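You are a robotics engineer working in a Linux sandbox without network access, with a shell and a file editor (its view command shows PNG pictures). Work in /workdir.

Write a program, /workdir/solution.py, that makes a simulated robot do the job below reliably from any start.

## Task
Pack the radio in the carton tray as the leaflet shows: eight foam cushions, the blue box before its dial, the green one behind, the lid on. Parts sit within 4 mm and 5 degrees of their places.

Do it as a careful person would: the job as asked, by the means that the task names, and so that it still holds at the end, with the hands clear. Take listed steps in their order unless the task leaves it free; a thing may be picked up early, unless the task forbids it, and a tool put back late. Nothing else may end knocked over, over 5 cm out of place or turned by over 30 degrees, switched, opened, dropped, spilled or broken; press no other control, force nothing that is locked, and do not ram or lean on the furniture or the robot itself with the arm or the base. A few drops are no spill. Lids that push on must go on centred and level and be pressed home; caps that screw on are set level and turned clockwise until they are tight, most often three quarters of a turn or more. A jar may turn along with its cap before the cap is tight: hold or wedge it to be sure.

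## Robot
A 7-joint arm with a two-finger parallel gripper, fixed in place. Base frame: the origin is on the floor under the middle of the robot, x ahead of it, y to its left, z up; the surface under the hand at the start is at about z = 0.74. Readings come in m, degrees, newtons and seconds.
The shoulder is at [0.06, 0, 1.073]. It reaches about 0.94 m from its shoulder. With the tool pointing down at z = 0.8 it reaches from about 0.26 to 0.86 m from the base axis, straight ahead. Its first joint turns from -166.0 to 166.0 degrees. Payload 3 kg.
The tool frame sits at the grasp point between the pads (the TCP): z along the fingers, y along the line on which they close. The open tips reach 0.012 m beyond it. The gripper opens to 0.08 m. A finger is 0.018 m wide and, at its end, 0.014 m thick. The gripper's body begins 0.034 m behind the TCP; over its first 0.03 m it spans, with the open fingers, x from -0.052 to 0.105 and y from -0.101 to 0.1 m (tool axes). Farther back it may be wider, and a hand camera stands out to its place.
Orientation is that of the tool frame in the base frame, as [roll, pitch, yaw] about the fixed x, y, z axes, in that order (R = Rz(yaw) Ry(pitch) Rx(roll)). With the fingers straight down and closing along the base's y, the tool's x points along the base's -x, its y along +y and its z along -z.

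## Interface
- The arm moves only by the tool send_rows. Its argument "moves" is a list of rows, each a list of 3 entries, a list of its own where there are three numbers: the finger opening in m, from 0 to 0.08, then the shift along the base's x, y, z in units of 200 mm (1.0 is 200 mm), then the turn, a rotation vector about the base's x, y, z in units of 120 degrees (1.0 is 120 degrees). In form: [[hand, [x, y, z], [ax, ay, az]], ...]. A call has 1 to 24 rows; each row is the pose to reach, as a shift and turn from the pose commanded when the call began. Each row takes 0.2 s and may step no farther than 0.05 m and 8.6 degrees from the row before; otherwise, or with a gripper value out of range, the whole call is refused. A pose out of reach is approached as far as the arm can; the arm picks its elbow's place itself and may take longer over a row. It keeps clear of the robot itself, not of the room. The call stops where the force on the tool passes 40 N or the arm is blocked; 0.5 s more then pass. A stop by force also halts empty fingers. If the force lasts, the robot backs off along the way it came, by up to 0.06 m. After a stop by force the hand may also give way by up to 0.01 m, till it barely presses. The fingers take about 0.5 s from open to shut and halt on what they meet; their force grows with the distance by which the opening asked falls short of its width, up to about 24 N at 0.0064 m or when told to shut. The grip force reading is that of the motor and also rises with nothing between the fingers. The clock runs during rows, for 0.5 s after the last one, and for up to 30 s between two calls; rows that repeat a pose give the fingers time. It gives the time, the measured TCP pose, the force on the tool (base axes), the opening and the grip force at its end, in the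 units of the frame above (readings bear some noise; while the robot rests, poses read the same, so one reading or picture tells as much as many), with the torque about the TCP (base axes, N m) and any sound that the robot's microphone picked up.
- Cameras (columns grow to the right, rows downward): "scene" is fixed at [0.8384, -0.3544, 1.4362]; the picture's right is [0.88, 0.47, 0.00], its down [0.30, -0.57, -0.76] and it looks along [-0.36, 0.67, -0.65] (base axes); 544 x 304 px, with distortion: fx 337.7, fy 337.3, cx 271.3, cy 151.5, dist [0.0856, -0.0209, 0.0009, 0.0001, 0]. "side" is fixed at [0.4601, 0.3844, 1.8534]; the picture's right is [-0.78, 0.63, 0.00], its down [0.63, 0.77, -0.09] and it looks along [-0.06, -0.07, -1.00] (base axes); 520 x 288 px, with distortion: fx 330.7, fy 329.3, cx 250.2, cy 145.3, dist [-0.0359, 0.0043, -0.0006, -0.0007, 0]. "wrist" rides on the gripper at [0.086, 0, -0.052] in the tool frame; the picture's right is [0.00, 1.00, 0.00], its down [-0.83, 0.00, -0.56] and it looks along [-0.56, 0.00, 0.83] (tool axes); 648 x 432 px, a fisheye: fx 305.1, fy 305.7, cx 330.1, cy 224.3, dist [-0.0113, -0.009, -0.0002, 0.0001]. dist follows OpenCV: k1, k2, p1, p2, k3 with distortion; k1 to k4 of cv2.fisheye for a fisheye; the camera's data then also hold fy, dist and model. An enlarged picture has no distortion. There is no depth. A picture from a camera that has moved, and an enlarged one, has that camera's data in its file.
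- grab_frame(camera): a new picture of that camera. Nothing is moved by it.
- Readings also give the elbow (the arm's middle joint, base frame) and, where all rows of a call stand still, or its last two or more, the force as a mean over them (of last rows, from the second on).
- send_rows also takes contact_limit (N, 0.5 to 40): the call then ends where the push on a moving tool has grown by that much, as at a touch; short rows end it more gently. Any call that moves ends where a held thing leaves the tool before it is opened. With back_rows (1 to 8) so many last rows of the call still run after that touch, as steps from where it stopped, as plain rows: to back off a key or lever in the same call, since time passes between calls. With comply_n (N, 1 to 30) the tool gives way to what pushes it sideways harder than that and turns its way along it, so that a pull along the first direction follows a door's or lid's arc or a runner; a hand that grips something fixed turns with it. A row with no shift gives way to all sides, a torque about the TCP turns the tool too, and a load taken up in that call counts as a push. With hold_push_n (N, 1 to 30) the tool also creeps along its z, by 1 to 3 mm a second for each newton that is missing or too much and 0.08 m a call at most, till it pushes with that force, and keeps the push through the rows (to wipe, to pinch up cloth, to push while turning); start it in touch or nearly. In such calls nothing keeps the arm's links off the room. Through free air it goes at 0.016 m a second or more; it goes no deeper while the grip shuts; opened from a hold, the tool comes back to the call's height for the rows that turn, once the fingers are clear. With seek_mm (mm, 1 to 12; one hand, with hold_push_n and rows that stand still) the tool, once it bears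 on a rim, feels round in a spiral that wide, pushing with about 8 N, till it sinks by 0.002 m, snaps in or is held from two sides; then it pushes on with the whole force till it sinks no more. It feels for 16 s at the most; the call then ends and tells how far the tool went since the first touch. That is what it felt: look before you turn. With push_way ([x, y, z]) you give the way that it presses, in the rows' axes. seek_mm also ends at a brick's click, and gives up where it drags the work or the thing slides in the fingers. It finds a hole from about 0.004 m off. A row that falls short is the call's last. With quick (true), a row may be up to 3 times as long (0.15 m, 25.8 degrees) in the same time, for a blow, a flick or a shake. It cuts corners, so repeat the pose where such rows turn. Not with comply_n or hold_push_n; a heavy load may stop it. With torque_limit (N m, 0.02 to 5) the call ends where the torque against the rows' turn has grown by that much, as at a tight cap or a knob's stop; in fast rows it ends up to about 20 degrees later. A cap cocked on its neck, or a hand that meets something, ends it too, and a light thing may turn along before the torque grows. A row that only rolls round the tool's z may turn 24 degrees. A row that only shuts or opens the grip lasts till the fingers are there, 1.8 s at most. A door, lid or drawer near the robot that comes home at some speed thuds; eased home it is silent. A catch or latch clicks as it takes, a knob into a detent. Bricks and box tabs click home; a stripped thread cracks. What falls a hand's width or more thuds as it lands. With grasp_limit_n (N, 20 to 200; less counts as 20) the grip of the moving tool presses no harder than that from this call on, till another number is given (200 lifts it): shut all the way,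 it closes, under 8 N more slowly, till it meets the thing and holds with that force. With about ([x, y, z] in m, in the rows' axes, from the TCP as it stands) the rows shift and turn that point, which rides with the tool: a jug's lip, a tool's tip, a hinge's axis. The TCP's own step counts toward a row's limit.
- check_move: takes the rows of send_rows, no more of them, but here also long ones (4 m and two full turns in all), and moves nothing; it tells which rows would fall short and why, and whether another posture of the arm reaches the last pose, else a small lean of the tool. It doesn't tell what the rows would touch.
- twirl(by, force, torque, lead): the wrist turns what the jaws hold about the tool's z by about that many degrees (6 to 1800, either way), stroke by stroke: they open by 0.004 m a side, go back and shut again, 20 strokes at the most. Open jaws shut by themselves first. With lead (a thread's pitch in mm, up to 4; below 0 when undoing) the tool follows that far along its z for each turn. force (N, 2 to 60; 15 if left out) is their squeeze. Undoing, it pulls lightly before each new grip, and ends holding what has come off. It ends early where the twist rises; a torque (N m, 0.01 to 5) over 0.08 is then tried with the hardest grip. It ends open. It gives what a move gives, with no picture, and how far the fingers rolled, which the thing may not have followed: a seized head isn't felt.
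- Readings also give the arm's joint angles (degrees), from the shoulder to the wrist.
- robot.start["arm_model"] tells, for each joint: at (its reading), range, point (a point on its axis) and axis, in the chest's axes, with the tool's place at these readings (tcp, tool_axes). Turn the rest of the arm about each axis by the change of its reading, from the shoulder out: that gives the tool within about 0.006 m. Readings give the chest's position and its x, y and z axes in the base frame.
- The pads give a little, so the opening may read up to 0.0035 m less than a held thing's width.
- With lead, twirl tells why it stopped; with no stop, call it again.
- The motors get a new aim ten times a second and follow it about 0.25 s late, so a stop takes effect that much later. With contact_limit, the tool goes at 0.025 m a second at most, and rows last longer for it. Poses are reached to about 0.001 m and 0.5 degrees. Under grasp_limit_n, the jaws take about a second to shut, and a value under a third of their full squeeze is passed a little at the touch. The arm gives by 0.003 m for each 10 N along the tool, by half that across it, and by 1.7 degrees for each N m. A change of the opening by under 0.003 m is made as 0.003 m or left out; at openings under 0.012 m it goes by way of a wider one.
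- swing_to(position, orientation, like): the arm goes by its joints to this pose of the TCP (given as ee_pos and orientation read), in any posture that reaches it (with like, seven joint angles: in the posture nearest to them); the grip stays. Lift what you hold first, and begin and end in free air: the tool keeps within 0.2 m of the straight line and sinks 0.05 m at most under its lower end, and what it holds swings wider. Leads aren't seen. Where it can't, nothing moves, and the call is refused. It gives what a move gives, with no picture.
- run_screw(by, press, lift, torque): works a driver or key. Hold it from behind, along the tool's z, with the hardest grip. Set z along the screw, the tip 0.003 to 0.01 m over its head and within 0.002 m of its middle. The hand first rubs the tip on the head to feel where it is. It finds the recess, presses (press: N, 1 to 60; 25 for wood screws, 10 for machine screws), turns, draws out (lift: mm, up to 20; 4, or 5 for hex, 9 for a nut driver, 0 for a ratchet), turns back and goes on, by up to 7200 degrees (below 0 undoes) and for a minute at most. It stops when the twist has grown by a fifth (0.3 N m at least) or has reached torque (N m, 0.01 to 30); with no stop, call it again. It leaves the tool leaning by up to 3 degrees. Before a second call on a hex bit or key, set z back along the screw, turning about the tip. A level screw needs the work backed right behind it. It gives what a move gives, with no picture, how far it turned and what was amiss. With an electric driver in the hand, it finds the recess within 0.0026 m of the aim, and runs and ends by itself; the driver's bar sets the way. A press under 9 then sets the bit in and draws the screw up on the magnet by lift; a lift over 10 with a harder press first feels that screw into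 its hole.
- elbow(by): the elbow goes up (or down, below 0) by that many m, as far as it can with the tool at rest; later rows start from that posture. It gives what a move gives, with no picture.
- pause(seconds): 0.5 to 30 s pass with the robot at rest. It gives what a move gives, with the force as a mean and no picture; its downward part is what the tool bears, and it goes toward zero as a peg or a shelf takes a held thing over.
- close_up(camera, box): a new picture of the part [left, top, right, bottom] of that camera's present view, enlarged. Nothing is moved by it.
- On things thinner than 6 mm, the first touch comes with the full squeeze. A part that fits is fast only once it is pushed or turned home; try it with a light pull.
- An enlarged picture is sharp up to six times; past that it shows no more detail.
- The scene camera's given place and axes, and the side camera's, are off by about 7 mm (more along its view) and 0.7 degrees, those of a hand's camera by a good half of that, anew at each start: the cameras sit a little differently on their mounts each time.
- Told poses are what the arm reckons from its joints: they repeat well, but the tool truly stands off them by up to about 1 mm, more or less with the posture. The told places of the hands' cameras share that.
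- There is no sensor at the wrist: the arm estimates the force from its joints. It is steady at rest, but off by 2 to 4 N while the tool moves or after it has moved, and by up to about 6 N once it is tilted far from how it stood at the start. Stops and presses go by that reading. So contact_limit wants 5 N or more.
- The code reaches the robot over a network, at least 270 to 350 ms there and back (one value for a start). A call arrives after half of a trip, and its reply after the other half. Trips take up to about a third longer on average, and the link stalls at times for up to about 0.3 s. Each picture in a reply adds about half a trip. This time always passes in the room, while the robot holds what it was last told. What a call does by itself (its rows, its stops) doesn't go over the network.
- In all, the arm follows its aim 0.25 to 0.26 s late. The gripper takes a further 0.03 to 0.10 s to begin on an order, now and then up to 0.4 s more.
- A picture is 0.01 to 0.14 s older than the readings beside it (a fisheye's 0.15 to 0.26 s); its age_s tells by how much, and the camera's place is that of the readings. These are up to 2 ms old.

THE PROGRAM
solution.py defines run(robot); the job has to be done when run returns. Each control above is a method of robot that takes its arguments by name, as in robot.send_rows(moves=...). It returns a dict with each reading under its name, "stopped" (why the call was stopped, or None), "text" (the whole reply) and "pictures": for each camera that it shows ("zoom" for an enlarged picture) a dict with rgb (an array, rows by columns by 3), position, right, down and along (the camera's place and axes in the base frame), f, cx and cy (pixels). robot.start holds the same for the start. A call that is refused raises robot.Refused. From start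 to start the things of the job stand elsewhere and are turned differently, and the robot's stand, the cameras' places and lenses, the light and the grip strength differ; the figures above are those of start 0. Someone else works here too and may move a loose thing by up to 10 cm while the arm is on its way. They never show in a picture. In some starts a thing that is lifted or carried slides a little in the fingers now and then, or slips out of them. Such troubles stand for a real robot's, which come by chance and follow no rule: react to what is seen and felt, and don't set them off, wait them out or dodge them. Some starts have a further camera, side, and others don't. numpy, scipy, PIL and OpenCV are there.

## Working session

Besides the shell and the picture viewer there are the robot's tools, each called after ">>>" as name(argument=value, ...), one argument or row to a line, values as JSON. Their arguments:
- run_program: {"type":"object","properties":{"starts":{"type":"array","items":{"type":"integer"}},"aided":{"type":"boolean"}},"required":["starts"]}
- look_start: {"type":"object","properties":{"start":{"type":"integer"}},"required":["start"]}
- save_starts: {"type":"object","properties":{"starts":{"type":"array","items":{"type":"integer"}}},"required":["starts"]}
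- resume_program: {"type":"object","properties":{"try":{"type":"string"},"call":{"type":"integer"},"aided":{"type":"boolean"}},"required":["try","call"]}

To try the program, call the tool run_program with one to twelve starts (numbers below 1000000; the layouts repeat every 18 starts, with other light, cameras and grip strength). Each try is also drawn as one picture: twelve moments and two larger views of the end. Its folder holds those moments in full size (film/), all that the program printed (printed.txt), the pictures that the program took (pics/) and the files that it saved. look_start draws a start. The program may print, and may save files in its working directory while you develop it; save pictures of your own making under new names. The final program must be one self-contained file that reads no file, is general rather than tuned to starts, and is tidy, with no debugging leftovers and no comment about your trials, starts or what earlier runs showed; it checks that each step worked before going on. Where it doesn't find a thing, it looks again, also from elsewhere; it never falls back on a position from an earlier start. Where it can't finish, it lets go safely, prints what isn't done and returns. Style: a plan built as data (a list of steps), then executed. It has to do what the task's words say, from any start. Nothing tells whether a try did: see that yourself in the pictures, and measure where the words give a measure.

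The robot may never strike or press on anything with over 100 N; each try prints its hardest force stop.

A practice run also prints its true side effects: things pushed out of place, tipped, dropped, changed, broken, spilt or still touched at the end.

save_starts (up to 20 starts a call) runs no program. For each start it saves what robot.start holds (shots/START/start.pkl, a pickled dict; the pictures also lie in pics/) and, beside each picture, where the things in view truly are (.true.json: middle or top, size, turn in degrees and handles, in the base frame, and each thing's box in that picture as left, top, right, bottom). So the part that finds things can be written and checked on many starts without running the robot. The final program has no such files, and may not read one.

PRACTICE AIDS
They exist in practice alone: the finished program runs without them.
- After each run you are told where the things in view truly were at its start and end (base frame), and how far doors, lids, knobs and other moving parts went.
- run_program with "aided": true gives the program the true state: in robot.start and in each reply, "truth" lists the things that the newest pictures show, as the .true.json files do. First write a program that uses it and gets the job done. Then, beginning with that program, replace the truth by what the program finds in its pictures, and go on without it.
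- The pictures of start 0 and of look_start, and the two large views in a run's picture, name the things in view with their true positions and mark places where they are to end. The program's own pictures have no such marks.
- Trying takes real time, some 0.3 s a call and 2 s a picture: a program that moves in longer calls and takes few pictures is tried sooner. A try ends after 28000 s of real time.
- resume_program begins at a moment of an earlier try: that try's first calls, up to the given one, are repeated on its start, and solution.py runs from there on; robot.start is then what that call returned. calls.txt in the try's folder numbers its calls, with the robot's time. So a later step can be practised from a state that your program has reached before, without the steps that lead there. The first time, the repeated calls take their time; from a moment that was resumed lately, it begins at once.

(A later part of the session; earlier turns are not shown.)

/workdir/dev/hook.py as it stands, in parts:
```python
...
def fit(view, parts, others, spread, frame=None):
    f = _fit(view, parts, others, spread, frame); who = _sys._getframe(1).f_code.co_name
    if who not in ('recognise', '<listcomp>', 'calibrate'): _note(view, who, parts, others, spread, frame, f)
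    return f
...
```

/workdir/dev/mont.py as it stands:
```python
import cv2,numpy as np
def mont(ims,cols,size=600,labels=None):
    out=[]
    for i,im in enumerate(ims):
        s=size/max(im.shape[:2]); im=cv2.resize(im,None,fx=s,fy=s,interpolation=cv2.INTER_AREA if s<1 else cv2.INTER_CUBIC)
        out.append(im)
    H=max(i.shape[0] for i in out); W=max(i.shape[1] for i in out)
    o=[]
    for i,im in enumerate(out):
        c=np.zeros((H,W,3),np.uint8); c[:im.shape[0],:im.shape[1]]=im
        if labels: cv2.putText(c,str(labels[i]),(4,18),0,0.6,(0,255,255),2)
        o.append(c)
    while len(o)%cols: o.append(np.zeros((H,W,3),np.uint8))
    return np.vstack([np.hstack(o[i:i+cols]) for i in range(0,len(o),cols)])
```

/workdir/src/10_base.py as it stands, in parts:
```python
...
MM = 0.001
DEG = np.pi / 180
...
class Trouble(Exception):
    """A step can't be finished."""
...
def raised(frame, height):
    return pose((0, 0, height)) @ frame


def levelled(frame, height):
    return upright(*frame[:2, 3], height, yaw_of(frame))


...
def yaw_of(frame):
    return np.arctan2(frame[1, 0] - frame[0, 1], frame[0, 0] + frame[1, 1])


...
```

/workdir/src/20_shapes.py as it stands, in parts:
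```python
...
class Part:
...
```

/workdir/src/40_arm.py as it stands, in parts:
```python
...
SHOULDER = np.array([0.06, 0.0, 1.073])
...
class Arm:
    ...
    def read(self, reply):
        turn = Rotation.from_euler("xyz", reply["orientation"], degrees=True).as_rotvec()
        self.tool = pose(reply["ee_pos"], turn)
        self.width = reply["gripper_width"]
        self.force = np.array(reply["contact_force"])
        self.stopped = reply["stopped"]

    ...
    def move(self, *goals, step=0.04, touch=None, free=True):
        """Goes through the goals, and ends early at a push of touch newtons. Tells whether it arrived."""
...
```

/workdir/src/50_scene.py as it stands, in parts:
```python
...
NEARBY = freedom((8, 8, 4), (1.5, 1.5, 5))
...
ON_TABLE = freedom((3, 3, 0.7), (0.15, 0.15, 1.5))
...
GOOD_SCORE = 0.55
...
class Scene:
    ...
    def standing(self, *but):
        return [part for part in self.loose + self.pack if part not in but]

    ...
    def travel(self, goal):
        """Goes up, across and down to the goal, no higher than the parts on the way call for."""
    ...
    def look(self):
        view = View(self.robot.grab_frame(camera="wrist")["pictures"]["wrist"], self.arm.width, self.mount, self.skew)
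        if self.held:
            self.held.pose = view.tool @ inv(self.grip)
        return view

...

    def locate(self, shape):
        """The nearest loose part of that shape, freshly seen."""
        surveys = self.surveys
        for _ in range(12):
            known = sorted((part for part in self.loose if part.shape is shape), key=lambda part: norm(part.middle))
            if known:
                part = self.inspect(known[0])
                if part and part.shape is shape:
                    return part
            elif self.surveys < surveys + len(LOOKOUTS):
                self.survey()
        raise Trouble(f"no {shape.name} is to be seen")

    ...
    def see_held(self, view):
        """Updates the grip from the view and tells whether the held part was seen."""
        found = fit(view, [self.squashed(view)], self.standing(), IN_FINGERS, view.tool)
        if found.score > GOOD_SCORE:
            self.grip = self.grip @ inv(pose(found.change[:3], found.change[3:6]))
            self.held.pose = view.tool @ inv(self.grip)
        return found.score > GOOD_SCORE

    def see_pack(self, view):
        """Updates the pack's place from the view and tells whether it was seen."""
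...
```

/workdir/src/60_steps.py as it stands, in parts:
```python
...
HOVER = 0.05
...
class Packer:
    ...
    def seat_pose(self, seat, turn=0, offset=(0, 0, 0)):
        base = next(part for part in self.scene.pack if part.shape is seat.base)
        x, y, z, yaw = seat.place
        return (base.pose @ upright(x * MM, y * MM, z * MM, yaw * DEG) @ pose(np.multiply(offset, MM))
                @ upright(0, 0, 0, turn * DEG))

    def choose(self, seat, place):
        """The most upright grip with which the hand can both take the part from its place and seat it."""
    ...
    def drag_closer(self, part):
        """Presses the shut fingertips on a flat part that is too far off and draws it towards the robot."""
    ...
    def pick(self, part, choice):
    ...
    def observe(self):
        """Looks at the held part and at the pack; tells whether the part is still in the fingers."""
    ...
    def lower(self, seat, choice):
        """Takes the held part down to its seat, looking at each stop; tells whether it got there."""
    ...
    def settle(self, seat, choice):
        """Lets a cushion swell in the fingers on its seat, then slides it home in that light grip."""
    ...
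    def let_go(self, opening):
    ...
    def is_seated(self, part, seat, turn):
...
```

```bash
cd /workdir && cat src/60_steps.py dev/hook.py build.sh
```

```text
# ---------------------------------------------------------------- picking and placing

# In millimetres and degrees in the part's frame: where the fingertips go and their heading; the width that they
# meet, their opening beside it and, for foam, the one that holds it lightly; how far off its seat it is lowered.
Hold = namedtuple("Hold", "tips heading width opening light aside", defaults=[None, (0, 0)])
HOLDS = {
    LOW_CAP: [Hold((10, -19, 38), 0, 18, 30, 15, (3, 2)), Hold((-19, 10, 38), 90, 18, 30, 15, (2, 3))],
    HIGH_CAP: [Hold((2, 0, 41), 0, 56, 68, 49, (-2.5, -7.5)), Hold((0, 2, 41), 90, 56, 68, 49, (-7.5, -2.5))],
    RADIO: [Hold((0, 0, 93), 0, 16, 34)],
    BLUE_BOX: [Hold((0, 0, 109), 0, 15, 27)],
    GREEN_BOX: [Hold((0, 0, 109), 0, 15, 27)],
    LID: [Hold((0, 0, 31), 0, 16.5, 36)],
}
HOVER = 0.05

Seat = namedtuple("Seat", "shape base place stops slack")
Choice = namedtuple("Choice", "hold grip turn")


def grip_pose(shape, hold, flip, pitch):
    """The tool's pose in the part's frame, with the fingertips' lowest edge where the hold has it."""
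    heading = (hold.heading + flip) * DEG
    back = 18 * MM if shape is LID else 0
    rise = 12 * MM * np.cos(pitch) + 9 * MM * abs(np.sin(pitch))
    return tool_at(np.multiply(hold.tips, MM) + apply(upright(0, 0, 0, heading), (-back, 0, rise)), heading, pitch)


class Packer:
    def __init__(self, robot, shapes):
        self.scene = Scene(robot, shapes)
        self.arm = self.scene.arm

    def seat_pose(self, seat, turn=0, offset=(0, 0, 0)):
        base = next(part for part in self.scene.pack if part.shape is seat.base)
        x, y, z, yaw = seat.place
        return (base.pose @ upright(x * MM, y * MM, z * MM, yaw * DEG) @ pose(np.multiply(offset, MM))
                @ upright(0, 0, 0, turn * DEG))

    def choose(self, seat, place):
        """The most upright grip with which the hand can both take the part from its place and seat it."""
        options = []
        turns = (0,) if seat.shape in CAPS else (0, 180)
        for hold, flip, pitch, turn in itertools.product(HOLDS[seat.shape], (0, 180), range(-35, 36, 5), turns):
            grip = grip_pose(seat.shape, hold, flip, pitch * DEG)
            ends = [place @ grip, self.seat_pose(seat, turn) @ grip]
            cost = abs(pitch) + sum(abs(wrist_turn(end) + 30 * DEG) for end in ends) / DEG / 40
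            options.append((cost, ends, Choice(hold, grip, turn)))
        for _, ends, choice in sorted(options, key=lambda option: option[0]):
            if all(reachable(raised(end, height)) for end in ends for height in (0, 0.14)):
                if self.scene.is_clear(ends, choice.hold.opening * MM, 1.5 * MM, 0.5 * MM):
                    return choice
        return None

    def drag_closer(self, part):
        """Presses the shut fingertips on a flat part that is too far off and draws it towards the robot."""
        scene, arm = self.scene, self.arm
        obstacles = scene.standing(part) + scene.racks
        options = []
        for slant, distance in itertools.product(np.arange(-45, 46, 15) * DEG, np.arange(0.03, 0.101, 0.01)):
            way = apply(upright(0, 0, 0, bearing(part.middle) + slant), (-1, 0, 0))
            outline = apply(part.pose, part.shape.edges.points)
            if not any(touches(outline + share * distance * way, obstacles, 6 * MM, 0) for share in (0.5, 1)):
                options.append((distance * np.cos(slant), distance, way))
        for _, distance, way in sorted(options, key=lambda option: -option[0]):
            inset = min((part.shape.size[:2] / 2 - 15 * MM) / (abs(way @ part.pose[:3, :2]) + 1e-6))
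            spot_on_top = apply(part.pose, (0, 0, part.shape.size[2])) + inset * way
            for pitch in np.arange(0, -26, -5) * DEG:
                rise = 12 * MM * np.cos(pitch) - 9 * MM * np.sin(pitch)
                touch = tool_at(spot_on_top + (0, 0, rise), bearing(spot_on_top), pitch)
                if reachable(raised(touch, 0.03)) and reachable(touch) and scene.is_clear([raised(touch, 3 * MM)], 0, MM, 0):
                    arm.opening = 0
                    scene.travel(raised(touch, 0.02))
                    if not arm.move(raised(touch, -8 * MM), touch=6):
                        pressed = raised(arm.aim, -2 * MM)
                        arm.move(pressed, pose(distance * way) @ pressed, step=0.008, free=False)
                        part.pose = pose(distance * way) @ part.pose
                    arm.opening = WIDE_OPEN / 2
                    arm.move(raised(arm.aim, 0.03))
                    return
        raise Trouble(f"the {part.shape.name} is out of reach")

    def pick(self, part, choice):
        scene, arm = self.scene, self.arm
        arm.opening = choice.hold.opening * MM
        if not scene.travel(raised(part.pose @ choice.grip, HOVER)):
            return False
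        found = fit(scene.look(), [part], scene.standing(part), CLOSELY)
        if found.score < GOOD_SCORE:
            return False
        part.pose = found.parts[0].pose
        grasp = levelled(part.pose, part.pose[2, 3]) @ choice.grip
        if arm.move(raised(grasp, 0.025)) and arm.move(grasp, touch=8):
            arm.set_fingers(0)
            if 0.35 < arm.width / MM / choice.hold.width < 1.2:
                scene.loose.remove(part)
                scene.held, scene.grip, scene.grip_width = part, inv(part.pose) @ arm.tool, choice.hold.width * MM
                if part.shape in (BLUE_BOX, GREEN_BOX):
                    scene.racks.append(Part(RACK, raised(part.pose, -2 * MM)))
                arm.move(raised(arm.aim, 0.035), step=0.012, free=False)
                return True
        arm.set_fingers(choice.hold.opening * MM)
        arm.move(raised(arm.aim, HOVER))
        return False

    def observe(self):
        """Looks at the held part and at the pack; tells whether the part is still in the fingers."""
        view = self.scene.look()
        if self.arm.width < 4 * MM:
            return False
        self.scene.see_held(view)
        self.scene.see_pack(view)
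        return True

    def lower(self, seat, choice):
        """Takes the held part down to its seat, looking at each stop; tells whether it got there."""
        scene, arm = self.scene, self.arm

        def tool_for(height):
            return self.seat_pose(seat, choice.turn, (*choice.hold.aside, height)) @ scene.grip

        scene.travel(tool_for(seat.stops[0]))
        for _ in range(4):
            for height, next_height in zip(seat.stops, seat.stops[1:] + (-1.5,)):
                if not self.observe():
                    return False
                arm.move(tool_for(height), free=False)
                if not arm.move(tool_for(next_height), touch=7, free=False):
                    break
            if arm.tool[2, 3] < tool_for(4)[2, 3]:
                return True
            arm.move(raised(arm.aim, tool_for(seat.stops[0])[2, 3] - arm.aim[2, 3]), step=0.02, free=False)
        return False

    def settle(self, seat, choice):
        """Lets a cushion swell in the fingers on its seat, then slides it home in that light grip."""
        scene, arm = self.scene, self.arm
        arm.ease_fingers(choice.hold.light * MM, self.seat_pose(seat, 0, np.r_[np.clip(choice.hold.aside, -2.5, 3), 0]) @ scene.grip)
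        self.observe()
        shift = self.seat_pose(seat) @ inv(levelled(scene.held.pose, self.seat_pose(seat)[2, 3]))
        goal = shift @ raised(scene.held.pose @ scene.grip, 0.3 * MM)
        for _ in range(3):
            if arm.move(goal, step=0.002, free=False):
                break

    def let_go(self, opening):
        scene, arm = self.scene, self.arm
        arm.set_fingers(opening)
        part, scene.held = scene.held, None
        part.pose = arm.tool @ inv(scene.grip)
        scene.loose.append(part)
        arm.move(raised(arm.aim, HOVER), step=0.02)
        return part

    def is_seated(self, part, seat, turn):
        scene = self.scene
        view = scene.look()
        scene.see_pack(view)
        found = fit(view, [part], scene.standing(part), CLOSELY)
        if found.score < GOOD_SCORE:
            return False
        part.pose = found.parts[0].pose
        error = inv(self.seat_pose(seat, turn)) @ part.pose
        off = apply(error, (0, 0, part.shape.size[2] / 2)) - (0, 0, part.shape.size[2] / 2)
        return norm(off[:2]) < seat.slack * MM and abs(off[2]) < 3 * MM and norm(turn_of(error)) < 3.5 * DEG

    def find_tray(self):
        self.scene.begin()

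    def find_dial(self):
        """Turns the radio's frame so that its dial, the long side that isn't red, faces along -y."""
        scene = self.scene
        radio = next(part for part in scene.pack if part.shape is RADIO)
        panel = np.mgrid[-65:65:27j, -55.5:-55.5:1j, 45:80:8j].reshape(3, -1).T * MM
        for distance in (0.3, 0.25, 0.35):
            redness = []
            for side in (radio.pose, radio.pose @ upright(0, 0, 0, np.pi)):
                points = apply(side, panel)
                headings = yaw_of(side) + np.array([90, 70, 110, 50, 130]) * DEG
                view = scene.look_at(points.mean(axis=0), distance, headings, (-15, -5))
                if view and scene.see_pack(view):
                    redness.append(np.median(hue_of(sample(view.rgb, view.project(points)))[:, 0]))
            print("redness", redness)
            if len(redness) == 2 and abs(redness[0] - redness[1]) > 0.15:
                radio.pose = radio.pose @ upright(0, 0, 0, np.pi * (redness[0] > redness[1]))
                return
        raise Trouble("the radio's dial can't be told from its back")

    def pack(self, seat):
        scene = self.scene
        for _ in range(6):
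            part = scene.locate(seat.shape)
            choice = self.choose(seat, part.pose)
            if not choice:
                self.drag_closer(part)
            elif self.pick(part, choice):
                if self.observe() and self.lower(seat, choice) and choice.hold.light:
                    self.settle(seat, choice)
                if self.arm.width > 4 * MM and self.arm.tool[2, 3] > (self.seat_pose(seat, choice.turn) @ scene.grip)[2, 3] + 6 * MM:
                    raise Trouble(f"the {seat.shape.name} doesn't go into its seat")
                part = self.let_go(choice.hold.opening * MM)
                if self.is_seated(part, seat, choice.turn):
                    part.pose = levelled(part.pose, self.seat_pose(seat)[2, 3])
                    scene.loose.remove(part)
                    scene.pack.append(part)
                    return
        raise Trouble(f"the {seat.shape.name} could not be packed")


# ---------------------------------------------------------------- the plan

Step = namedtuple("Step", "name action arguments", defaults=[()])
CORNERS = [(-1, -1, 0), (1, -1, 90), (1, 1, 180), (-1, 1, 270)]
PLAN = [
    Step("find the tray", Packer.find_tray),
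    *[Step(f"low cushion {number}", Packer.pack, [Seat(LOW_CAP, TRAY, (71.3 * x, 46.3 * y, 3.7, yaw), (37,), 1.8)])
      for number, (x, y, yaw) in enumerate(CORNERS, 1)],
    Step("radio", Packer.pack, [Seat(RADIO, TRAY, (0, 0, 21.7, 0), (46,), 3)]),
    Step("find the dial", Packer.find_dial),
    Step("blue box", Packer.pack, [Seat(BLUE_BOX, RADIO, (0, -64.5, -18, 0), (116, 36), 3)]),
    Step("green box", Packer.pack, [Seat(GREEN_BOX, RADIO, (0, 64.5, -18, 180), (116, 36), 3)]),
    *[Step(f"high cushion {number}", Packer.pack, [Seat(HIGH_CAP, RADIO, (70.1 * x, 45.1 * y, 52, yaw), (46,), 2)])
      for number, (x, y, yaw) in enumerate(CORNERS, 1)],
    Step("lid", Packer.pack, [Seat(LID, RADIO, (0, 0, 84.7, 0), (31,), 3.5)]),
]


def run(robot):
    packer = Packer(robot, [TRAY] + [seat.shape for step in PLAN for seat in step.arguments])
    for number, step in enumerate(PLAN):
        try:
            step.action(packer, *step.arguments)
        except Trouble as trouble:
            print(f"Stopped because {trouble}. Not done:", ", ".join(step.name for step in PLAN[number:]))
            return


# ======== development hooks
import time as _time, pickle as _pickle, traceback as _tb, sys as _sys
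np.set_printoptions(precision=1, suppress=True, linewidth=200)
_LOG = open('log.txt', 'w'); _S = {'n': 0, 'truth': [], 'calls': 0, 't': 0, 'views': []}
def _log(*a):
    print(f"[{_S['calls']} {_S['t']:.0f}s]", *a, file=_LOG, flush=True)
_KIND = {'shallow carton tray': 'tray', 'red table radio': 'radio', 'blue lead box': 'blue box', 'green aerial box': 'green box', 'carton lid with a handle': 'lid', 'foam cushion cap': 'cushion'}
def _short(sh): return {LOW_CAP: 'low', HIGH_CAP: 'high'}.get(sh, sh.name)
def _d(a, b):
    e = inv(b) @ a
    return f"{e[:3, 3] / MM}{turn_of(e) / DEG}"
def _vs(part):
    L = [x for x in _S['truth'] if _KIND.get(x['name']) and part.shape.name.startswith(_KIND[x['name']])]
    if not L: return ''
    if _S.get('scene') and _S['scene'].held and abs(np.linalg.det(part.pose) - 1) > 1e-3: return ''
    c = apply(part.pose, (0, 0, part.shape.blocks[:, 1, 2].max() / 2))
    x = min(L, key=lambda x: norm(c - x['centre']))
    return f"vs {(c - x['centre']) / MM} yaw {wrap(yaw_of(part.pose) - x['yaw'] * DEG, np.pi / 2) / DEG:.1f} tilt {lean_of(part.pose) / DEG:.1f}/{x['tilt']}"
class _Robot:
    def __init__(self, robot):
        self._r = robot; self.start = robot.start; self.Refused = robot.Refused
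    def __getattr__(self, name):
        def call(**k):
            r = getattr(self._r, name)(**k); _S['calls'] += 1; _S['t'] = r.get('t', _S['t'])
            if name == 'grab_frame':
                _S['truth'] = r.get('truth') or []; _S['pic'] = r['pictures']['wrist']
            elif r.get('stopped') or 'heard' in r['text'] or 'ound' in r['text']:
                _log(name, 'STOP', (r.get('stopped') or '').split(';')[0].replace('the force on the tool changed by as much as was asked','touch').replace('stopped in ',''), np.array(r['ee_pos']) * 1000, 'F', r['contact_force'], 'w', r['gripper_width'], [l for l in r['text'].split('\n') if 'ound' in l or 'heard' in l])
            return r
        return call
_view_init = View.__init__
def _vi(self, picture, opening, mount, skew):
    _view_init(self, picture, opening, mount, skew); _S['n'] += 1; self.n = _S['n']
    self.rec = dict(n=self.n, call=_S['calls'], pic={k: v for k, v in picture.items() if k != 'rgb'}, png=cv2.imencode('.png', picture['rgb'])[1], opening=opening, mount=mount, skew=skew, truth=_S['truth'], fits=[])
    _S['views'].append(self.rec)
View.__init__ = _vi
_fit = fit
def fit(view, parts, others, spread, frame=None):
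    f = _fit(view, parts, others, spread, frame); who = _sys._getframe(1).f_code.co_name
    if who not in ('recognise', '<listcomp>', 'calibrate'): _note(view, who, parts, others, spread, frame, f)
    return f
_recognise = recognise
def recognise(view, part, others, spread):
    f = _recognise(view, part, others, spread); who = _sys._getframe(1).f_code.co_name
    if who != 'discover': _note(view, who, [part], others, spread, None, f)
    return f
def _note(view, who, parts, others, spread, frame, f):
    pk = lambda P: [(p.shape.name, p.pose.copy()) for p in P]
    view.rec['fits'].append(dict(who=who, parts=pk(parts), others=pk(others), spread=spread, frame=frame, found=pk(f.parts), score=f.score))
    _log(f"  v{view.n} {who} {_short(f.parts[0].shape)}x{len(parts)} {f.score:.2f}/{f.count} moved {_d(f.parts[0].pose, parts[0].pose) if frame is None else str(f.change[:3] / MM) + str(f.change[3:6] / DEG) + f"{f.change[6] * 100:.0f}"} {_vs(f.parts[0])}")
def _wrapm(cls, name, after):
    if not hasattr(cls, name): return
    old = getattr(cls, name)
    def new(self, *a, **k):
        r = old(self, *a, **k); after(self, r, *a); return r
    setattr(cls, name, new)
_wrapm(Scene, 'discover', lambda s, r, *a: _log('discover', [(_short(p.shape), (p.pose[:2, 3] * 1000).round().astype(int).tolist()) for p in s.loose], 'missing', [_short(x) for x in s.missing()]))
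_wrapm(Scene, 'begin', lambda s, r: _log('skew', s.skew[:3, 3] / MM, turn_of(s.skew) / DEG))
_wrapm(Arm, 'set_fingers', lambda s, r, o: _log(f'fingers {o * 1000:.0f} -> {s.width * 1000:.1f} F {s.force}'))
_wrapm(Packer, 'choose', lambda s, r, seat, place: _log('CHOOSE', _short(seat.shape), seat.place, r and (r.hold.heading, f"head {wrist_turn(place @ r.grip) / DEG:.0f} pitch {np.arcsin(r.grip[2, 0]) / DEG:.0f}")))
_wrapm(Packer, 'is_seated', lambda s, r, part, seat, turn: _log('SEATED', _short(seat.shape), r, _d(part.pose, s.seat_pose(seat, turn))))
_wrapm(Packer, 'lower', lambda s, r, seat, c: _log('lower', r, _d(s.arm.tool @ inv(s.scene.grip), s.seat_pose(seat, c.turn)), s.arm.force))
_wrapm(Packer, 'drag_closer', lambda s, r, p: _log('DRAGGED', p.pose[:3, 3] * 1000, s.arm.force))
_wrapm(Scene, 'look', lambda s, r: _S.update(scene=s))
_run = run
def run(robot):
    t = _time.time()
    try: _run(_Robot(robot))
    except Exception: _tb.print_exc(file=_LOG); print(_tb.format_exc()[-600:])
    _log('END real', round(_time.time() - t), 'cpu', round(_time.process_time()))
    _pickle.dump(_S['views'], open('views.pkl', 'wb'))
#!/bin/bash
cd /workdir; cat src/*.py > solution.py
[ "$1" != final ] && cat dev/hook.py >> solution.py
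[ -n "$2" ] && cat $2 >> solution.py
python -c "import ast;ast.parse(open('solution.py').read())" && wc -l solution.py
```

```bash
cd /workdir && ls runs; cut -c1-170 runs/013_start0/log.txt | tail -60
```

```text
002_start0
003_start0
004_start0
005_start0
006_start0
008_start0
008_start15
008_start19
008_start2
008_start22
008_start7
009_start0
010_start0
011_start0
012_start0
013_start0
013_start7
[76 180s]   v28 see_pack trayx3 0.00/0 moved [0. 0. 0.][0. 0. 0.]0 vs [ 0.8 -0.7 -0.2] yaw 0.1 tilt 0.0/0
[78 184s]   v29 see_held lowx1 0.81/91 moved [-0.7 -0.3 -0.4][-0.4  1.3  0.4]0 
[78 184s]   v29 see_pack trayx3 0.70/299 moved [ 0.4 -0.3  0.2][-0.2  0.   0.1]0 vs [ 1.2 -0.4 -0. ] yaw 0.2 tilt 0.3/0
[80 189s] send_rows STOP row 2: touch [455.3 444.1 793. ] F [-0.1, 1.5, 1.4] w 0.0085 []
[80 189s] lower True [2.4 1.7 1.6][-0.2  0.1  0.1] [-0.1  1.5  1.4]
[82 193s]   v30 see_held lowx1 0.80/81 moved [ 0.9  0.2 -0.4][ 0.5 -0.7 -0.2]1 
[82 193s]   v30 see_pack trayx3 0.63/199 moved [ 0.7 -0.2  0.8][-0.  -0.  -0.2]0 vs [1.5 0.4 0.6] yaw -0.1 tilt 0.0/0
[84 197s] fingers 30 -> 29.7 F [0.2 2.1 0.6]
[86 198s]   v31 see_pack trayx3 0.69/279 moved [-0.7 -0.   0. ][-0.3 -0.   0.2]0 vs [ 1.5 -0.4 -0.2] yaw 0.2 tilt 0.3/0
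[86 198s]   v31 is_seated lowx1 0.83/136 moved [ 0.4  1.3 -0.6][-0.1  0.   0.1] vs [ 0.5 -0.8 -0.2] yaw 0.1 tilt 0.7/0
[86 198s] SEATED low True [0.2 1.7 0.1][ 0.1  0.7 -0.1]
[88 202s]   v32 inspect lowx1 0.74/217 moved [4.7 2.8 3. ][-0.2  0.6  1.4] vs [ 0.7 -1.3 -0.1] yaw 0.7 tilt 0.8/0
[88 202s] CHOOSE low (-71.3, 46.3, 3.7, 270) (0, 'head -61 pitch 0')
[90 206s]   v33 pick lowx1 0.78/154 moved [-0.3 -0.  -0.1][ 0.3  0.  -0.1] vs [ 0.8 -1.  -0.2] yaw 0.7 tilt 0.8/0
[93 211s] fingers 0 -> 9.4 F [-0.4  0.5  1.6]
[95 213s]   v34 see_held lowx1 0.84/92 moved [-2.1 -0.4 -1.8][-0.5  3.   0.1]0 
[95 213s]   v34 see_pack trayx4 0.65/299 moved [ 0.6 -1.2  0.1][-0.1  0.  -0. ]0 vs [ 2.7  0.1 -0.1] yaw 0.1 tilt 0.1/0
[98 220s]   v35 see_held lowx1 0.84/91 moved [ 1.2 -0.2 -0.8][-0.5 -1.  -0.1]0 
[98 220s]   v35 see_pack trayx4 0.78/380 moved [-0.4  3.1 -0.1][-0.1  0.1  0.1]-0 vs [-0.4  0.1 -0.3] yaw 0.2 tilt 0.1/0
[100 224s] send_rows STOP row 2: touch [466.9 296.9 792.9] F [1.2, 0.2, 2.9] w 0.0083 []
[100 224s] lower True [3.1 1.9 1.7][-0.3  0.1 -0.1] [1.2 0.2 2.9]
[102 228s]   v36 see_held lowx1 0.80/90 moved [-2.6  0.3 -0.1][ 0.7  1.4 -0.2]-2 
[102 228s]   v36 see_pack trayx4 0.75/211 moved [0.1 0.  0.3][-0.1  0.1  0. ]-0 vs [-0.4  0.1  0.1] yaw 0.2 tilt 0.2/0
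[104 231s] fingers 30 -> 29.7 F [0.6 1.5 1.5]
[106 232s]   v37 see_pack trayx4 0.76/372 moved [-0.1 -0.3 -0.1][-0.1  0.1  0.1]-0 vs [-0.1  0.  -0.3] yaw 0.3 tilt 0.1/0
[106 232s]   v37 is_seated lowx1 0.80/152 moved [ 2.2  0.7 -0.8][-0.4  0.1 -0.5] vs [-0.   0.5 -0.6] yaw -0.3 tilt 1.2/0
[106 232s] SEATED low True [ 2.   1.  -0.3][ 0.  -1.2 -0.5]
[109 241s]   v38 inspect radiox1 0.85/183 moved [-3.9 -1.6  4.7][-0.4 -0.2  0.6] vs [ 0.1 -0.6 -0.8] yaw 0.6 tilt 0.2/0
[109 241s] CHOOSE radio (0, 0, 21.7, 0) (0, 'head -23 pitch 0')
[111 245s]   v39 pick radiox1 0.90/125 moved [ 0.4 -0.3  0.8][ 0.1  0.2 -0.2] vs [ 0.9 -0.5  0.1] yaw 0.4 tilt 0.1/0
[114 250s] fingers 0 -> 15.9 F [0.  0.9 0.1]
[116 252s]   v40 see_held radiox1 0.81/111 moved [-0.1 -0.1 -1.2][-0.2  0.1 -0.1]-1 
[116 252s]   v40 see_pack trayx5 0.70/584 moved [-0.9  1.1  0.5][0.1 0.  0. ]0 vs [-1.4 -0.8  0.3] yaw 0.3 tilt 0.1/0
[118 256s]   v41 see_held radiox1 0.77/109 moved [-0.1  0.   0.8][-0.1 -0.  -0. ]0 
[118 256s]   v41 see_pack trayx5 0.76/152 moved [ 0.  -2.2  0.4][ 0. -0.  0.]0 vs [ 0.8 -1.   0.2] yaw 0.3 tilt 0.0/0
[120 261s] lower True [ 0.2 -0.5  0.7][ 0.1  0.  -0.1] [ 0.2  2.  -0.3]
[121 263s] fingers 34 -> 33.8 F [0.2 0.7 0.2]
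[123 265s]   v42 see_pack trayx5 0.69/153 moved [-0.4  0.5  0.8][0.  0.  0.3]0 vs [ 0.3 -0.4  0.6] yaw 0.6 tilt 0.0/0
[123 265s]   v42 is_seated radiox1 0.89/106 moved [ 0.3 -0.8 -1.1][ 0.   0.4 -0. ] vs [ 1.1  1.2 -0.5] yaw 0.2 tilt 0.4/0
[123 265s] SEATED radio True [ 0.4 -1.6 -0.2][ 0.2  0.4 -0.4]
[125 270s]   v43 see_pack trayx6 0.82/318 moved [-0.6 -1.1 -0.1][ 0.2 -0.2 -0.3]0 vs [ 1.3 -1.1 -0.3] yaw 0.3 tilt 0.2/0
[128 279s]   v44 see_pack trayx6 0.82/370 moved [-0.1  1.1  0. ][-0.1 -0.1 -0.2]-0 vs [ 0.3 -1.  -0.2] yaw 0.1 tilt 0.2/0
[130 284s]   v45 inspect blue boxx1 0.83/129 moved [-4.2 -2.6  2.9][ 0.2 -0.   0.4] vs [ 0.9 -0.4 -1. ] yaw -0.5 tilt 0.2/0
[130 284s] CHOOSE blue box (0, -64.5, -18, 0) (0, 'head -5 pitch 0')
[132 289s]   v46 pick blue boxx1 0.93/89 moved [-0.   0.   0.6][-0.1  0.   0.4] vs [ 0.8 -0.3 -0.4] yaw -0.1 tilt 0.1/0
[135 294s] fingers 0 -> 13.3 F [0.2 0.7 1.3]
[137 296s]   v47 see_held blue boxx1 0.93/79 moved [ 0.8 -0.1 -1.2][-0.3 -0.3 -0. ]1 
[137 296s]   v47 see_pack trayx6 0.75/272 moved [0.5 1.9 0.6][0.2 0.1 0. ]0 vs [-1.6 -0.4  0.4] yaw 0.1 tilt 0.2/0
[139 301s]   v48 see_held blue boxx1 0.92/80 moved [ 0.1  0.  -0. ][ 0.  0. -0.]0 
[139 301s]   v48 see_pack trayx6 0.85/247 moved [-0.8 -1.8 -0.2][0.  0.2 0.6]0 vs [ 0.2 -1.4 -0.4] yaw 0.7 tilt 0.2/0
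[142 307s]   v49 see_held blue boxx1 0.89/75 moved [ 0.2  0.  -0.2][ 0.  -0.  -0.1]0 
[142 307s]   v49 see_pack trayx6 0.83/263 moved [ 0.7 -0.1  0.4][ 0.   0.3 -0. ]0 vs [ 0.4 -0.8  0.2] yaw 0.7 tilt 0.3/0
[144 312s] lower True [ 0.6 -1.   1.1][-0.1 -0.2  0.2] [-1.1 -0.8  5.3]
[145 314s] fingers 27 -> 27.1 F [-0.5 -0.5  1.2]
[147 315s]   v50 see_pack trayx6 0.83/276 moved [-0.3  0.   0.2][0.1 0.2 0. ]0 vs [-0.7 -1.   0. ] yaw 0.7 tilt 0.2/0
[147 315s]   v50 is_seated blue boxx1 0.85/74 moved [ 3.3 -1.  -3.9][ 0.1 -0.  -0.2] vs [ 1.4  3.5 -3.1] yaw 0.2 tilt 0.2/0
[147 315s] SEATED blue box False [ 4.2 -2.  -2.8][-0.  -0.2 -0.1]
[149 319s]   v51 inspect blue boxx1 0.86/53 moved [-1.   0.4 -1.2][ 1.3 -0.4  0.7] vs [ 2.2  1.9 -4.3] yaw 0.9 tilt 1.4/0
[149 319s] CHOOSE blue box (0, -64.5, -18, 0) None
[149 319s] END real 290 cpu 44
```

```bash
cd /workdir && cut -c1-170 runs/013_start7/log.txt | tail -60; cat dev/show.py dev/lib.py
```

```text
[40 112s]   v17 see_pack trayx1 0.89/169 moved [0.6 0.4 0.5][0.  0.1 0. ]-0 vs [-1.1  0.4  0.3] yaw 0.4 tilt 0.1/0
[42 116s] send_rows STOP row 2: touch [594.3 312.6 794.5] F [0.2, 0.3, 2.2] w 0.0077 []
[42 116s] lower True [4.  2.3 2.5][-0.  -0.3  0.2] [0.2 0.3 2.2]
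[44 120s]   v18 see_held lowx1 0.71/78 moved [-1.8 -0.4 -1. ][0.3 0.  0.6]-0 
[44 120s]   v18 see_pack trayx1 0.90/113 moved [0.1 0.4 0.9][0.1 0.1 0. ]0 vs [-1.3  0.7  0.7] yaw 0.4 tilt 0.1/0
[46 124s] fingers 30 -> 29.9 F [-1.   1.4 -0.7]
[48 125s]   v19 see_pack trayx1 0.89/173 moved [-1.  -0.6  0.4][-0.   0.1 -0.2]-0 vs [-0.8 -0.2  0.2] yaw 0.2 tilt 0.1/0
[48 125s]   v19 is_seated lowx1 0.85/97 moved [-0.6  0.3 -0.2][ 0.2 -0.1 -0.4] vs [-0.2 -0.2  0.3] yaw 0.1 tilt 0.2/0
[48 125s] SEATED low True [ 0.4 -0.   0.6][-0.1 -0.1 -0.2]
[50 130s]   v20 inspect lowx1 0.73/158 moved [2.1 6.5 3. ][ 0.5 -0.5  0.7] vs [-1.4 -0.   0.1] yaw 0.3 tilt 0.7/0
[50 130s] CHOOSE low (71.3, -46.3, 3.7, 90) (0, 'head -51 pitch 0')
[52 134s]   v21 pick lowx1 0.83/130 moved [0.2 0.1 0.1][-0.2  0.3 -0.1] vs [-1.4  0.4  0.2] yaw 0.1 tilt 0.4/0
[55 139s] fingers 0 -> 8.3 F [-1.3 -0.3 -0.6]
[57 141s]   v22 see_held lowx1 0.74/106 moved [-0.1  0.5 -1. ][ 0.2 -0.1 -0.8]3 
[57 141s]   v22 see_pack trayx2 0.85/125 moved [2.  0.2 0.1][-0.1 -0.1  0.1]-0 vs [ 0.8  0.9 -0.1] yaw 0.3 tilt 0.1/0
[59 145s]   v23 see_held lowx1 0.78/106 moved [-0.2  0.2 -0. ][ 0.2  0.1 -0.2]3 
[59 145s]   v23 see_pack trayx2 0.85/251 moved [-2.1 -0.8  0.5][-0.   0.2 -0.2]0 vs [-0.7 -0.8  0.3] yaw 0.2 tilt 0.2/0
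[61 150s] lower True [2.2 1.7 0.4][-0.1  0.3  0.2] [-2.3 -0.3  3.5]
[63 153s]   v24 see_held lowx1 0.72/78 moved [-1.7 -0.3 -0.1][-0.  -0.3  0.4]-1 
[63 153s]   v24 see_pack trayx2 0.87/154 moved [0.  0.1 0.6][0.  0.1 0.1]0 vs [-0.8 -0.7  0.4] yaw 0.2 tilt 0.1/0
[65 156s] fingers 30 -> 30.4 F [ 0.3  0.3 -0.6]
[67 158s]   v25 see_pack trayx2 0.86/298 moved [ 0.  -0.4  0.4][-0.1  0.1 -0.2]0 vs [-1.5 -0.1  0.2] yaw 0.0 tilt 0.2/0
[67 158s]   v25 is_seated lowx1 0.89/97 moved [ 0.   0.1 -0.6][ 0.  -0.1 -0.3] vs [-1.1 -0.6 -0.1] yaw 0.6 tilt 0.1/0
[67 158s] SEATED low True [0.5 0.1 0.2][-0.  -0.1 -0.4]
[69 163s]   v26 inspect lowx1 0.76/188 moved [-3.7  2.2  6. ][0.4 0.3 0.3] vs [-0.8 -0.3 -0.1] yaw -0.3 tilt 0.5/0
[69 163s] CHOOSE low (71.3, 46.3, 3.7, 180) (0, 'head 28 pitch 0')
[71 167s]   v27 pick lowx1 0.80/152 moved [-0.5 -0.1  0.3][-0.2  0.2  0.4] vs [-1.1 -0.1  0.2] yaw 0.1 tilt 0.5/0
[74 172s] fingers 0 -> 8.5 F [-0.3  0.5 -1.2]
[76 174s]   v28 see_held lowx1 0.83/84 moved [ 0.9  0.2 -1.7][-0.9  1.2  0. ]2 
[76 174s]   v28 see_pack trayx3 0.00/0 moved [0. 0. 0.][0. 0. 0.]0 vs [-1.5 -0.1 -0.2] yaw 0.0 tilt 0.0/0
[79 180s]   v29 see_held lowx1 0.82/87 moved [ 1.   0.2 -0.9][-0.5 -0.7 -0.3]1 
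[79 180s]   v29 see_pack trayx3 0.75/277 moved [ 1.1 -0.1  0.3][-0.2 -0.  -0.1]0 vs [-0.5  0.3  0.1] yaw -0.1 tilt 0.2/0
[81 185s] send_rows STOP row 2: touch [633.4 478.7 793.6] F [-1.7, 1.5, 0.5] w 0.0078 []
[81 185s] lower True [3.4 1.8 2.2][ 0.3 -0.  -0.3] [-1.7  1.5  0.5]
[83 189s]   v30 see_held lowx1 0.80/97 moved [-1.9 -0.2 -1.5][ 1.1 -0.3  0.1]0 
[83 189s]   v30 see_pack trayx3 0.68/188 moved [ 0.7 -0.1  0.6][-0.1 -0.  -0.2]0 vs [0.1 0.5 0.4] yaw -0.3 tilt 0.1/0
[85 192s] fingers 30 -> 30.4 F [-1.4  0.4  0.2]
[87 194s]   v31 see_pack trayx3 0.74/252 moved [0.8 0.7 0.1][-0.2 -0.  -0.1]0 vs [-0.4 -0.5 -0.1] yaw 0.6 tilt 0.2/0
[87 194s]   v31 is_seated lowx1 0.78/135 moved [-0.8  1.9 -2.2][-0.8  0.4 -0.2] vs [ 0.1  0.7 -0.2] yaw 0.5 tilt 0.8/0
[87 194s] SEATED low False [-0.4  2.2  0.1][ 0.5  0.6 -0.1]
[89 198s]   v32 inspect lowx1 0.78/188 moved [-3.2 -3.7  3.4][0.3 0.5 0.7] vs [-0.6 -0.  -0.2] yaw 0.0 tilt 0.6/0
[89 198s] CHOOSE low (71.3, 46.3, 3.7, 180) (0, 'head -46 pitch 0')
[91 202s]   v33 pick lowx1 0.75/152 moved [-0.6  0.1 -0.2][-0.1  0.2 -0. ] vs [-0.2  0.3 -0.4] yaw -0.0 tilt 0.7/0
[94 207s] fingers 0 -> 8.8 F [-0.3  0.7  0. ]
[96 208s]   v34 see_held lowx1 0.82/87 moved [-0.8  0.2 -1.2][-0.2  2.  -0.8]0 
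[96 208s]   v34 see_pack trayx3 0.78/129 moved [ 1.3  0.2 -0.7][ 0.  -0.   0.2]-0 vs [ 0.6  0.3 -0.9] yaw 0.8 tilt 0.0/0
[98 212s]   v35 see_held lowx1 0.70/85 moved [-0.6  0.  -6.2][0.2 1.  0.3]-1 
[98 212s]   v35 see_pack trayx3 0.75/258 moved [-1.2 -0.2 -0.8][-0.1  0.  -0.3]0 vs [-0.3 -0.4 -1. ] yaw 0.5 tilt 0.1/0
[100 215s] send_rows STOP row 1: touch [633.  479.  825.4] F [-1.8, -0.3, 3.8] w 0.0083 []
[102 216s]   v36 see_held lowx1 0.74/73 moved [ -2.1  -0.1 -10.9][0.4 2.4 0.6]0 
[102 216s]   v36 see_pack trayx3 0.75/253 moved [ 0.1 -0.   0.9][-0.2 -0.1 -0.1]0 vs [-0.2 -0.4  0.7] yaw 0.3 tilt 0.2/0
[104 220s] send_rows STOP row 1: touch [632.4 477.4 815. ] F [-2.1, 1.1, 4.3] w 0.0083 []
[106 221s]   v37 see_held lowx1 0.75/68 moved [ 0.6  0.1 -0.5][ 0.1  1.3 -0.1]-0 
[106 221s]   v37 see_pack trayx3 0.73/239 moved [-0.1  0.   0.3][-0. -0. -0.]0 vs [-1.3 -0.4  0.1] yaw 0.3 tilt 0.1/0
[108 224s] send_rows STOP row 1: touch [632.7 477.1 811.6] F [-2.9, -0.3, 1.3] w 0.0083 []
[110 225s]   v38 see_held lowx1 0.74/68 moved [ 0.9  0.4 -0.5][ 0.6  1.8 -1.3]-0 
[110 225s]   v38 see_pack trayx3 0.74/240 moved [-0.   0.  -1.5][ 0.1  0.  -0.1]0 vs [-1.4 -0.4 -1.7] yaw 0.2 tilt 0.1/0
[112 228s] send_rows STOP row 1: touch [632.9 478.5 815.3] F [-2.1, 1.1, -0.6] w 0.0083 []
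[113 229s] lower False [ 2.   1.7 39.6][0.2 0.4 0.3] [-2.8  0.1  7.6]
[113 229s] END real 220 cpu 40
from lib import *
# show.py run [cols] n[:fitindex|:b (before)|:r raw] ...
R=views(sys.argv[1]); ims=[]; A=sys.argv[2:]
for a in A:
    n,_,m=a.partition(':'); r=R[int(n)]; v=mkview(r); parts=[]; oth=[]
    if m!='r':
        for f in r['fits']:
            ps=P(f['parts'] if m=='b' else f['found'])
            parts=[q for q in parts if all(norm(q.middle-p.middle)>0.012 or q.shape is not p.shape for p in ps)]+ps
            oth=P(f['others'])
        oth=[q for q in oth if all(norm(q.middle-p.middle)>0.03 or q.shape is not p.shape for p in parts)]
    ims.append(draw(v,parts,1,parts+oth))
cv2.imwrite('v/a.png',mont(ims,min(3,len(ims)),648,A))
import sys,pickle,time,glob,json
sys.path.insert(0,'/workdir/dev')
from mont import mont
exec(''.join(open(f).read() for f in sorted(glob.glob('/workdir/src/*.py'))))
np.set_printoptions(precision=2,suppress=True,linewidth=170)
KIND={'shallow carton tray':TRAY,'red table radio':RADIO,'blue lead box':BLUE_BOX,'green aerial box':GREEN_BOX,'carton lid with a handle':LID}
def true_parts(T):
    out=[]
    for x in T:
        if x['name']=='foam cushion cap':
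            if x['tilt']<45: sh,yaw=LOW_CAP,x['yaw']
            else: sh,yaw=HIGH_CAP,x['yaw']+HIGH_OFF
        elif x['name'] in KIND: sh,yaw=KIND[x['name']],x['yaw']
        else: continue
        out.append(Part(sh,upright(x['centre'][0],x['centre'][1],x['foot_top_z'][0],yaw*DEG)))
    return out
HIGH_OFF=45
def draw(view,parts,scale=2,others=None,hand=False):
    im=cv2.resize(view.rgb.clip(0,255).astype(np.uint8)[...,::-1],None,fx=scale,fy=scale,interpolation=cv2.INTER_CUBIC)
    for p in parts:
        s=view.sight([p],[q for q in (others or parts) if q is not p])
        if not len(s.points): continue
        a=view.agreement(s)
        for u,v in zip(s.pixels,a): cv2.circle(im,tuple(((u+0.5)*scale-0.5).round().astype(int).tolist()),1 if scale<2 else 2,(0,255,0) if v>0.4 else (0,0,255),-1)
    if hand:
        e=edges_of(view.hand,0.002)
        for u in view.project(apply(view.tool,e.points)): cv2.circle(im,tuple(((u+0.5)*scale-0.5).round().astype(int).tolist()),1,(255,255,0),-1)
    return im
def load(s):
    d=pickle.load(open(f'/workdir/runs/008_start{s}/set.pkl','rb'))
    st=d['start']; tool=pose(st['ee_pos'],Rotation.from_euler('xyz',st['orientation'],degrees=True).as_rotvec())
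    return d,inv(tool)@told_pose(d['startcam'])
def diff(a,b,period=2*np.pi):
    return np.r_[(a[:3,3]-b[:3,3])/MM,wrap(yaw_of(a)-yaw_of(b),period)/DEG,lean_of(a)/DEG]
def truth(s):
    t={}
    for c in ('scene','wrist','side'):
        try: L=json.load(open(f'/workdir/shots/{s}/pics/000_{c}.true.json'))['things']
        except FileNotFoundError: continue
        for x in L: t[(x['name'],tuple(x['centre']))]=x
    return list(t.values())
SH={s.name:s for s in list(globals().values()) if isinstance(s,Shape)}
def views(run):
    run=glob.glob(f'/workdir/runs/{run}*')[0] if not run.startswith('/') else run
    return {r['n']:r for r in pickle.load(open(run+'/views.pkl','rb'))}
def mkview(r): return View(dict(r['pic'],rgb=cv2.imdecode(r['png'],1)),r['opening'],r['mount'],r['skew'])
def P(l): return [Part(SH[n],p.copy()) for n,p in l]
```

```bash
cd /workdir && python dev/show.py 013_start0 48 49 50:b 50 51 51:r
```

```text
(no output)
```

View /workdir/v/a.png

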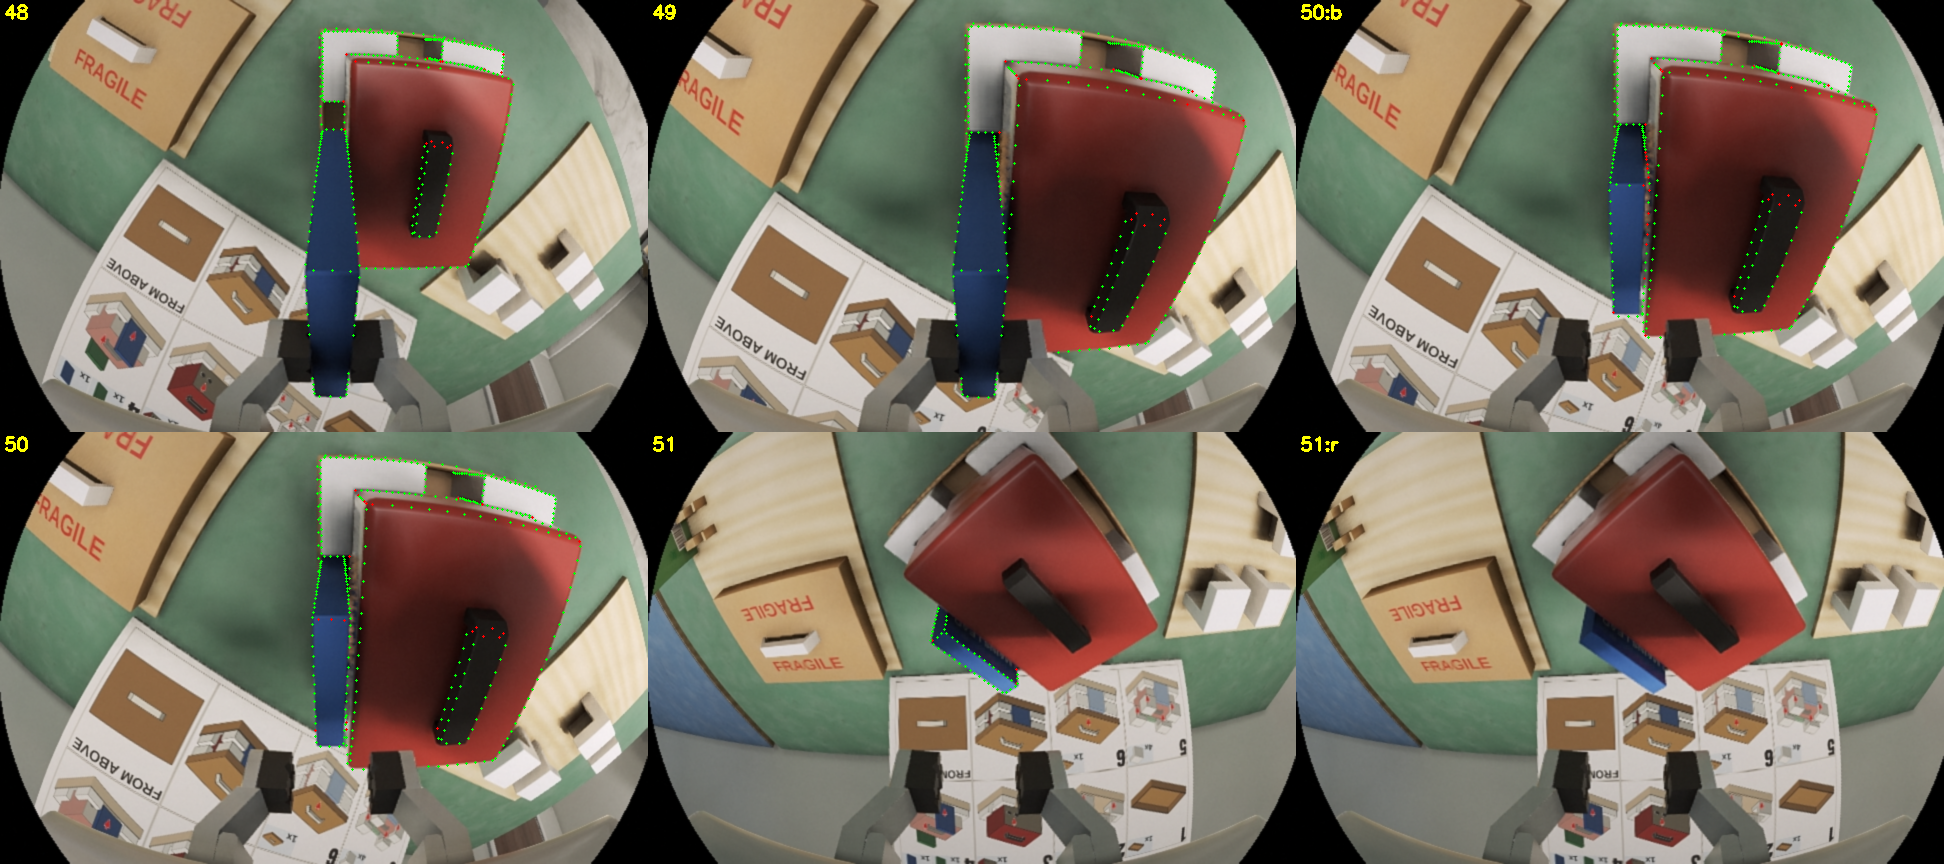

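```bash
cd /workdir && python - <<'E'
import re
p='src/60_steps.py'; s=open(p).read()
old=s[s.index("    def is_seated(self"):s.index("    def find_tray")]
new='''    def is_seated(self, part, seat, turn):
        """Looks whether the part stands level at the seat's height, and then how far it is from the seat."""
        scene = self.scene
        view = scene.look()
        scene.see_pack(view)
        others = scene.standing(part)
        anyhow = fit(view, [part], others, NEARBY)
        goal = self.seat_pose(seat, turn)
        level = fit(view, [Part(part.shape, levelled(anyhow.parts[0].pose, goal[2, 3]))], others, ON_TABLE)
        if level.score < max(GOOD_SCORE, anyhow.score - 0.12):
            part.pose = anyhow.parts[0].pose
            return False
        part.pose = levelled(level.parts[0].pose, goal[2, 3])
        error = inv(goal) @ part.pose
        return norm(error[:2, 3]) < 3 * MM and abs(yaw_of(error)) < 3.5 * DEG

'''
s=s.replace(old,new)
old=s[s.index("    def pack(self"):s.index("# ---------------------------------------------------------------- the plan")]
new='''    def put_back(self, place, opening):
        scene, arm = self.scene, self.arm
        scene.travel(raised(place @ scene.grip, HOVER))
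        arm.move(raised(place @ scene.grip, -MM), touch=7, free=False)
        self.let_go(opening)

    def pack(self, seat):
        scene = self.scene
        for _ in range(8):
            part = scene.locate(seat.shape, self.seat_pose(seat)[:3, 3])
            choice = self.choose(seat, part.pose)
            if not choice:
                self.drag_closer(part)
                continue
            origin = part.pose
            if not self.pick(part, choice):
                continue
            lowered = self.observe() and self.lower(seat, choice)
            if not scene.held:
                continue
            if not lowered:
                self.put_back(origin, choice.hold.opening * MM)
                continue
            if choice.hold.light:
                self.settle(seat, choice)
            self.let_go(choice.hold.opening * MM)
            if self.is_seated(part, seat, choice.turn):
                scene.loose.remove(part)
                scene.pack.append(part)
                return
        raise Trouble(f"the {seat.shape.name} could not be packed")


'''
s=s.replace(old,new)
s=s.replace('''        if self.arm.width < 4 * MM:
            return False
        self.scene.see_held(view)''','''        if self.arm.width < 4 * MM:
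            self.scene.held = None
            return False
        self.scene.see_held(view)''')
s=s.replace('''        self.observe()
        shift =''','''        if not self.observe():
            return
        shift =''')
s=s.replace('"shape base place stops slack"','"shape base place stops"').replace("(37,), 1.8)","(37,))").replace("(46,), 3)","(46,))").replace("(116, 36), 3)","(116, 36))").replace("(46,), 2)","(46,))").replace("(31,), 3.5)","(31,))")
s=s.replace('            print("redness", redness)\n','')
open(p,'w').write(s)
p='src/50_scene.py'; s=open(p).read()
s=s.replace('''    def locate(self, shape):
        """The nearest loose part of that shape, freshly seen."""''','''    def locate(self, shape, near=SHOULDER):
        """The loose part of that shape that is nearest to a place, freshly seen."""''').replace("key=lambda part: norm(part.middle))","key=lambda part: norm(part.middle - near))")
open(p,'w').write(s)
E
./build.sh
```

```text
1041 solution.py
```

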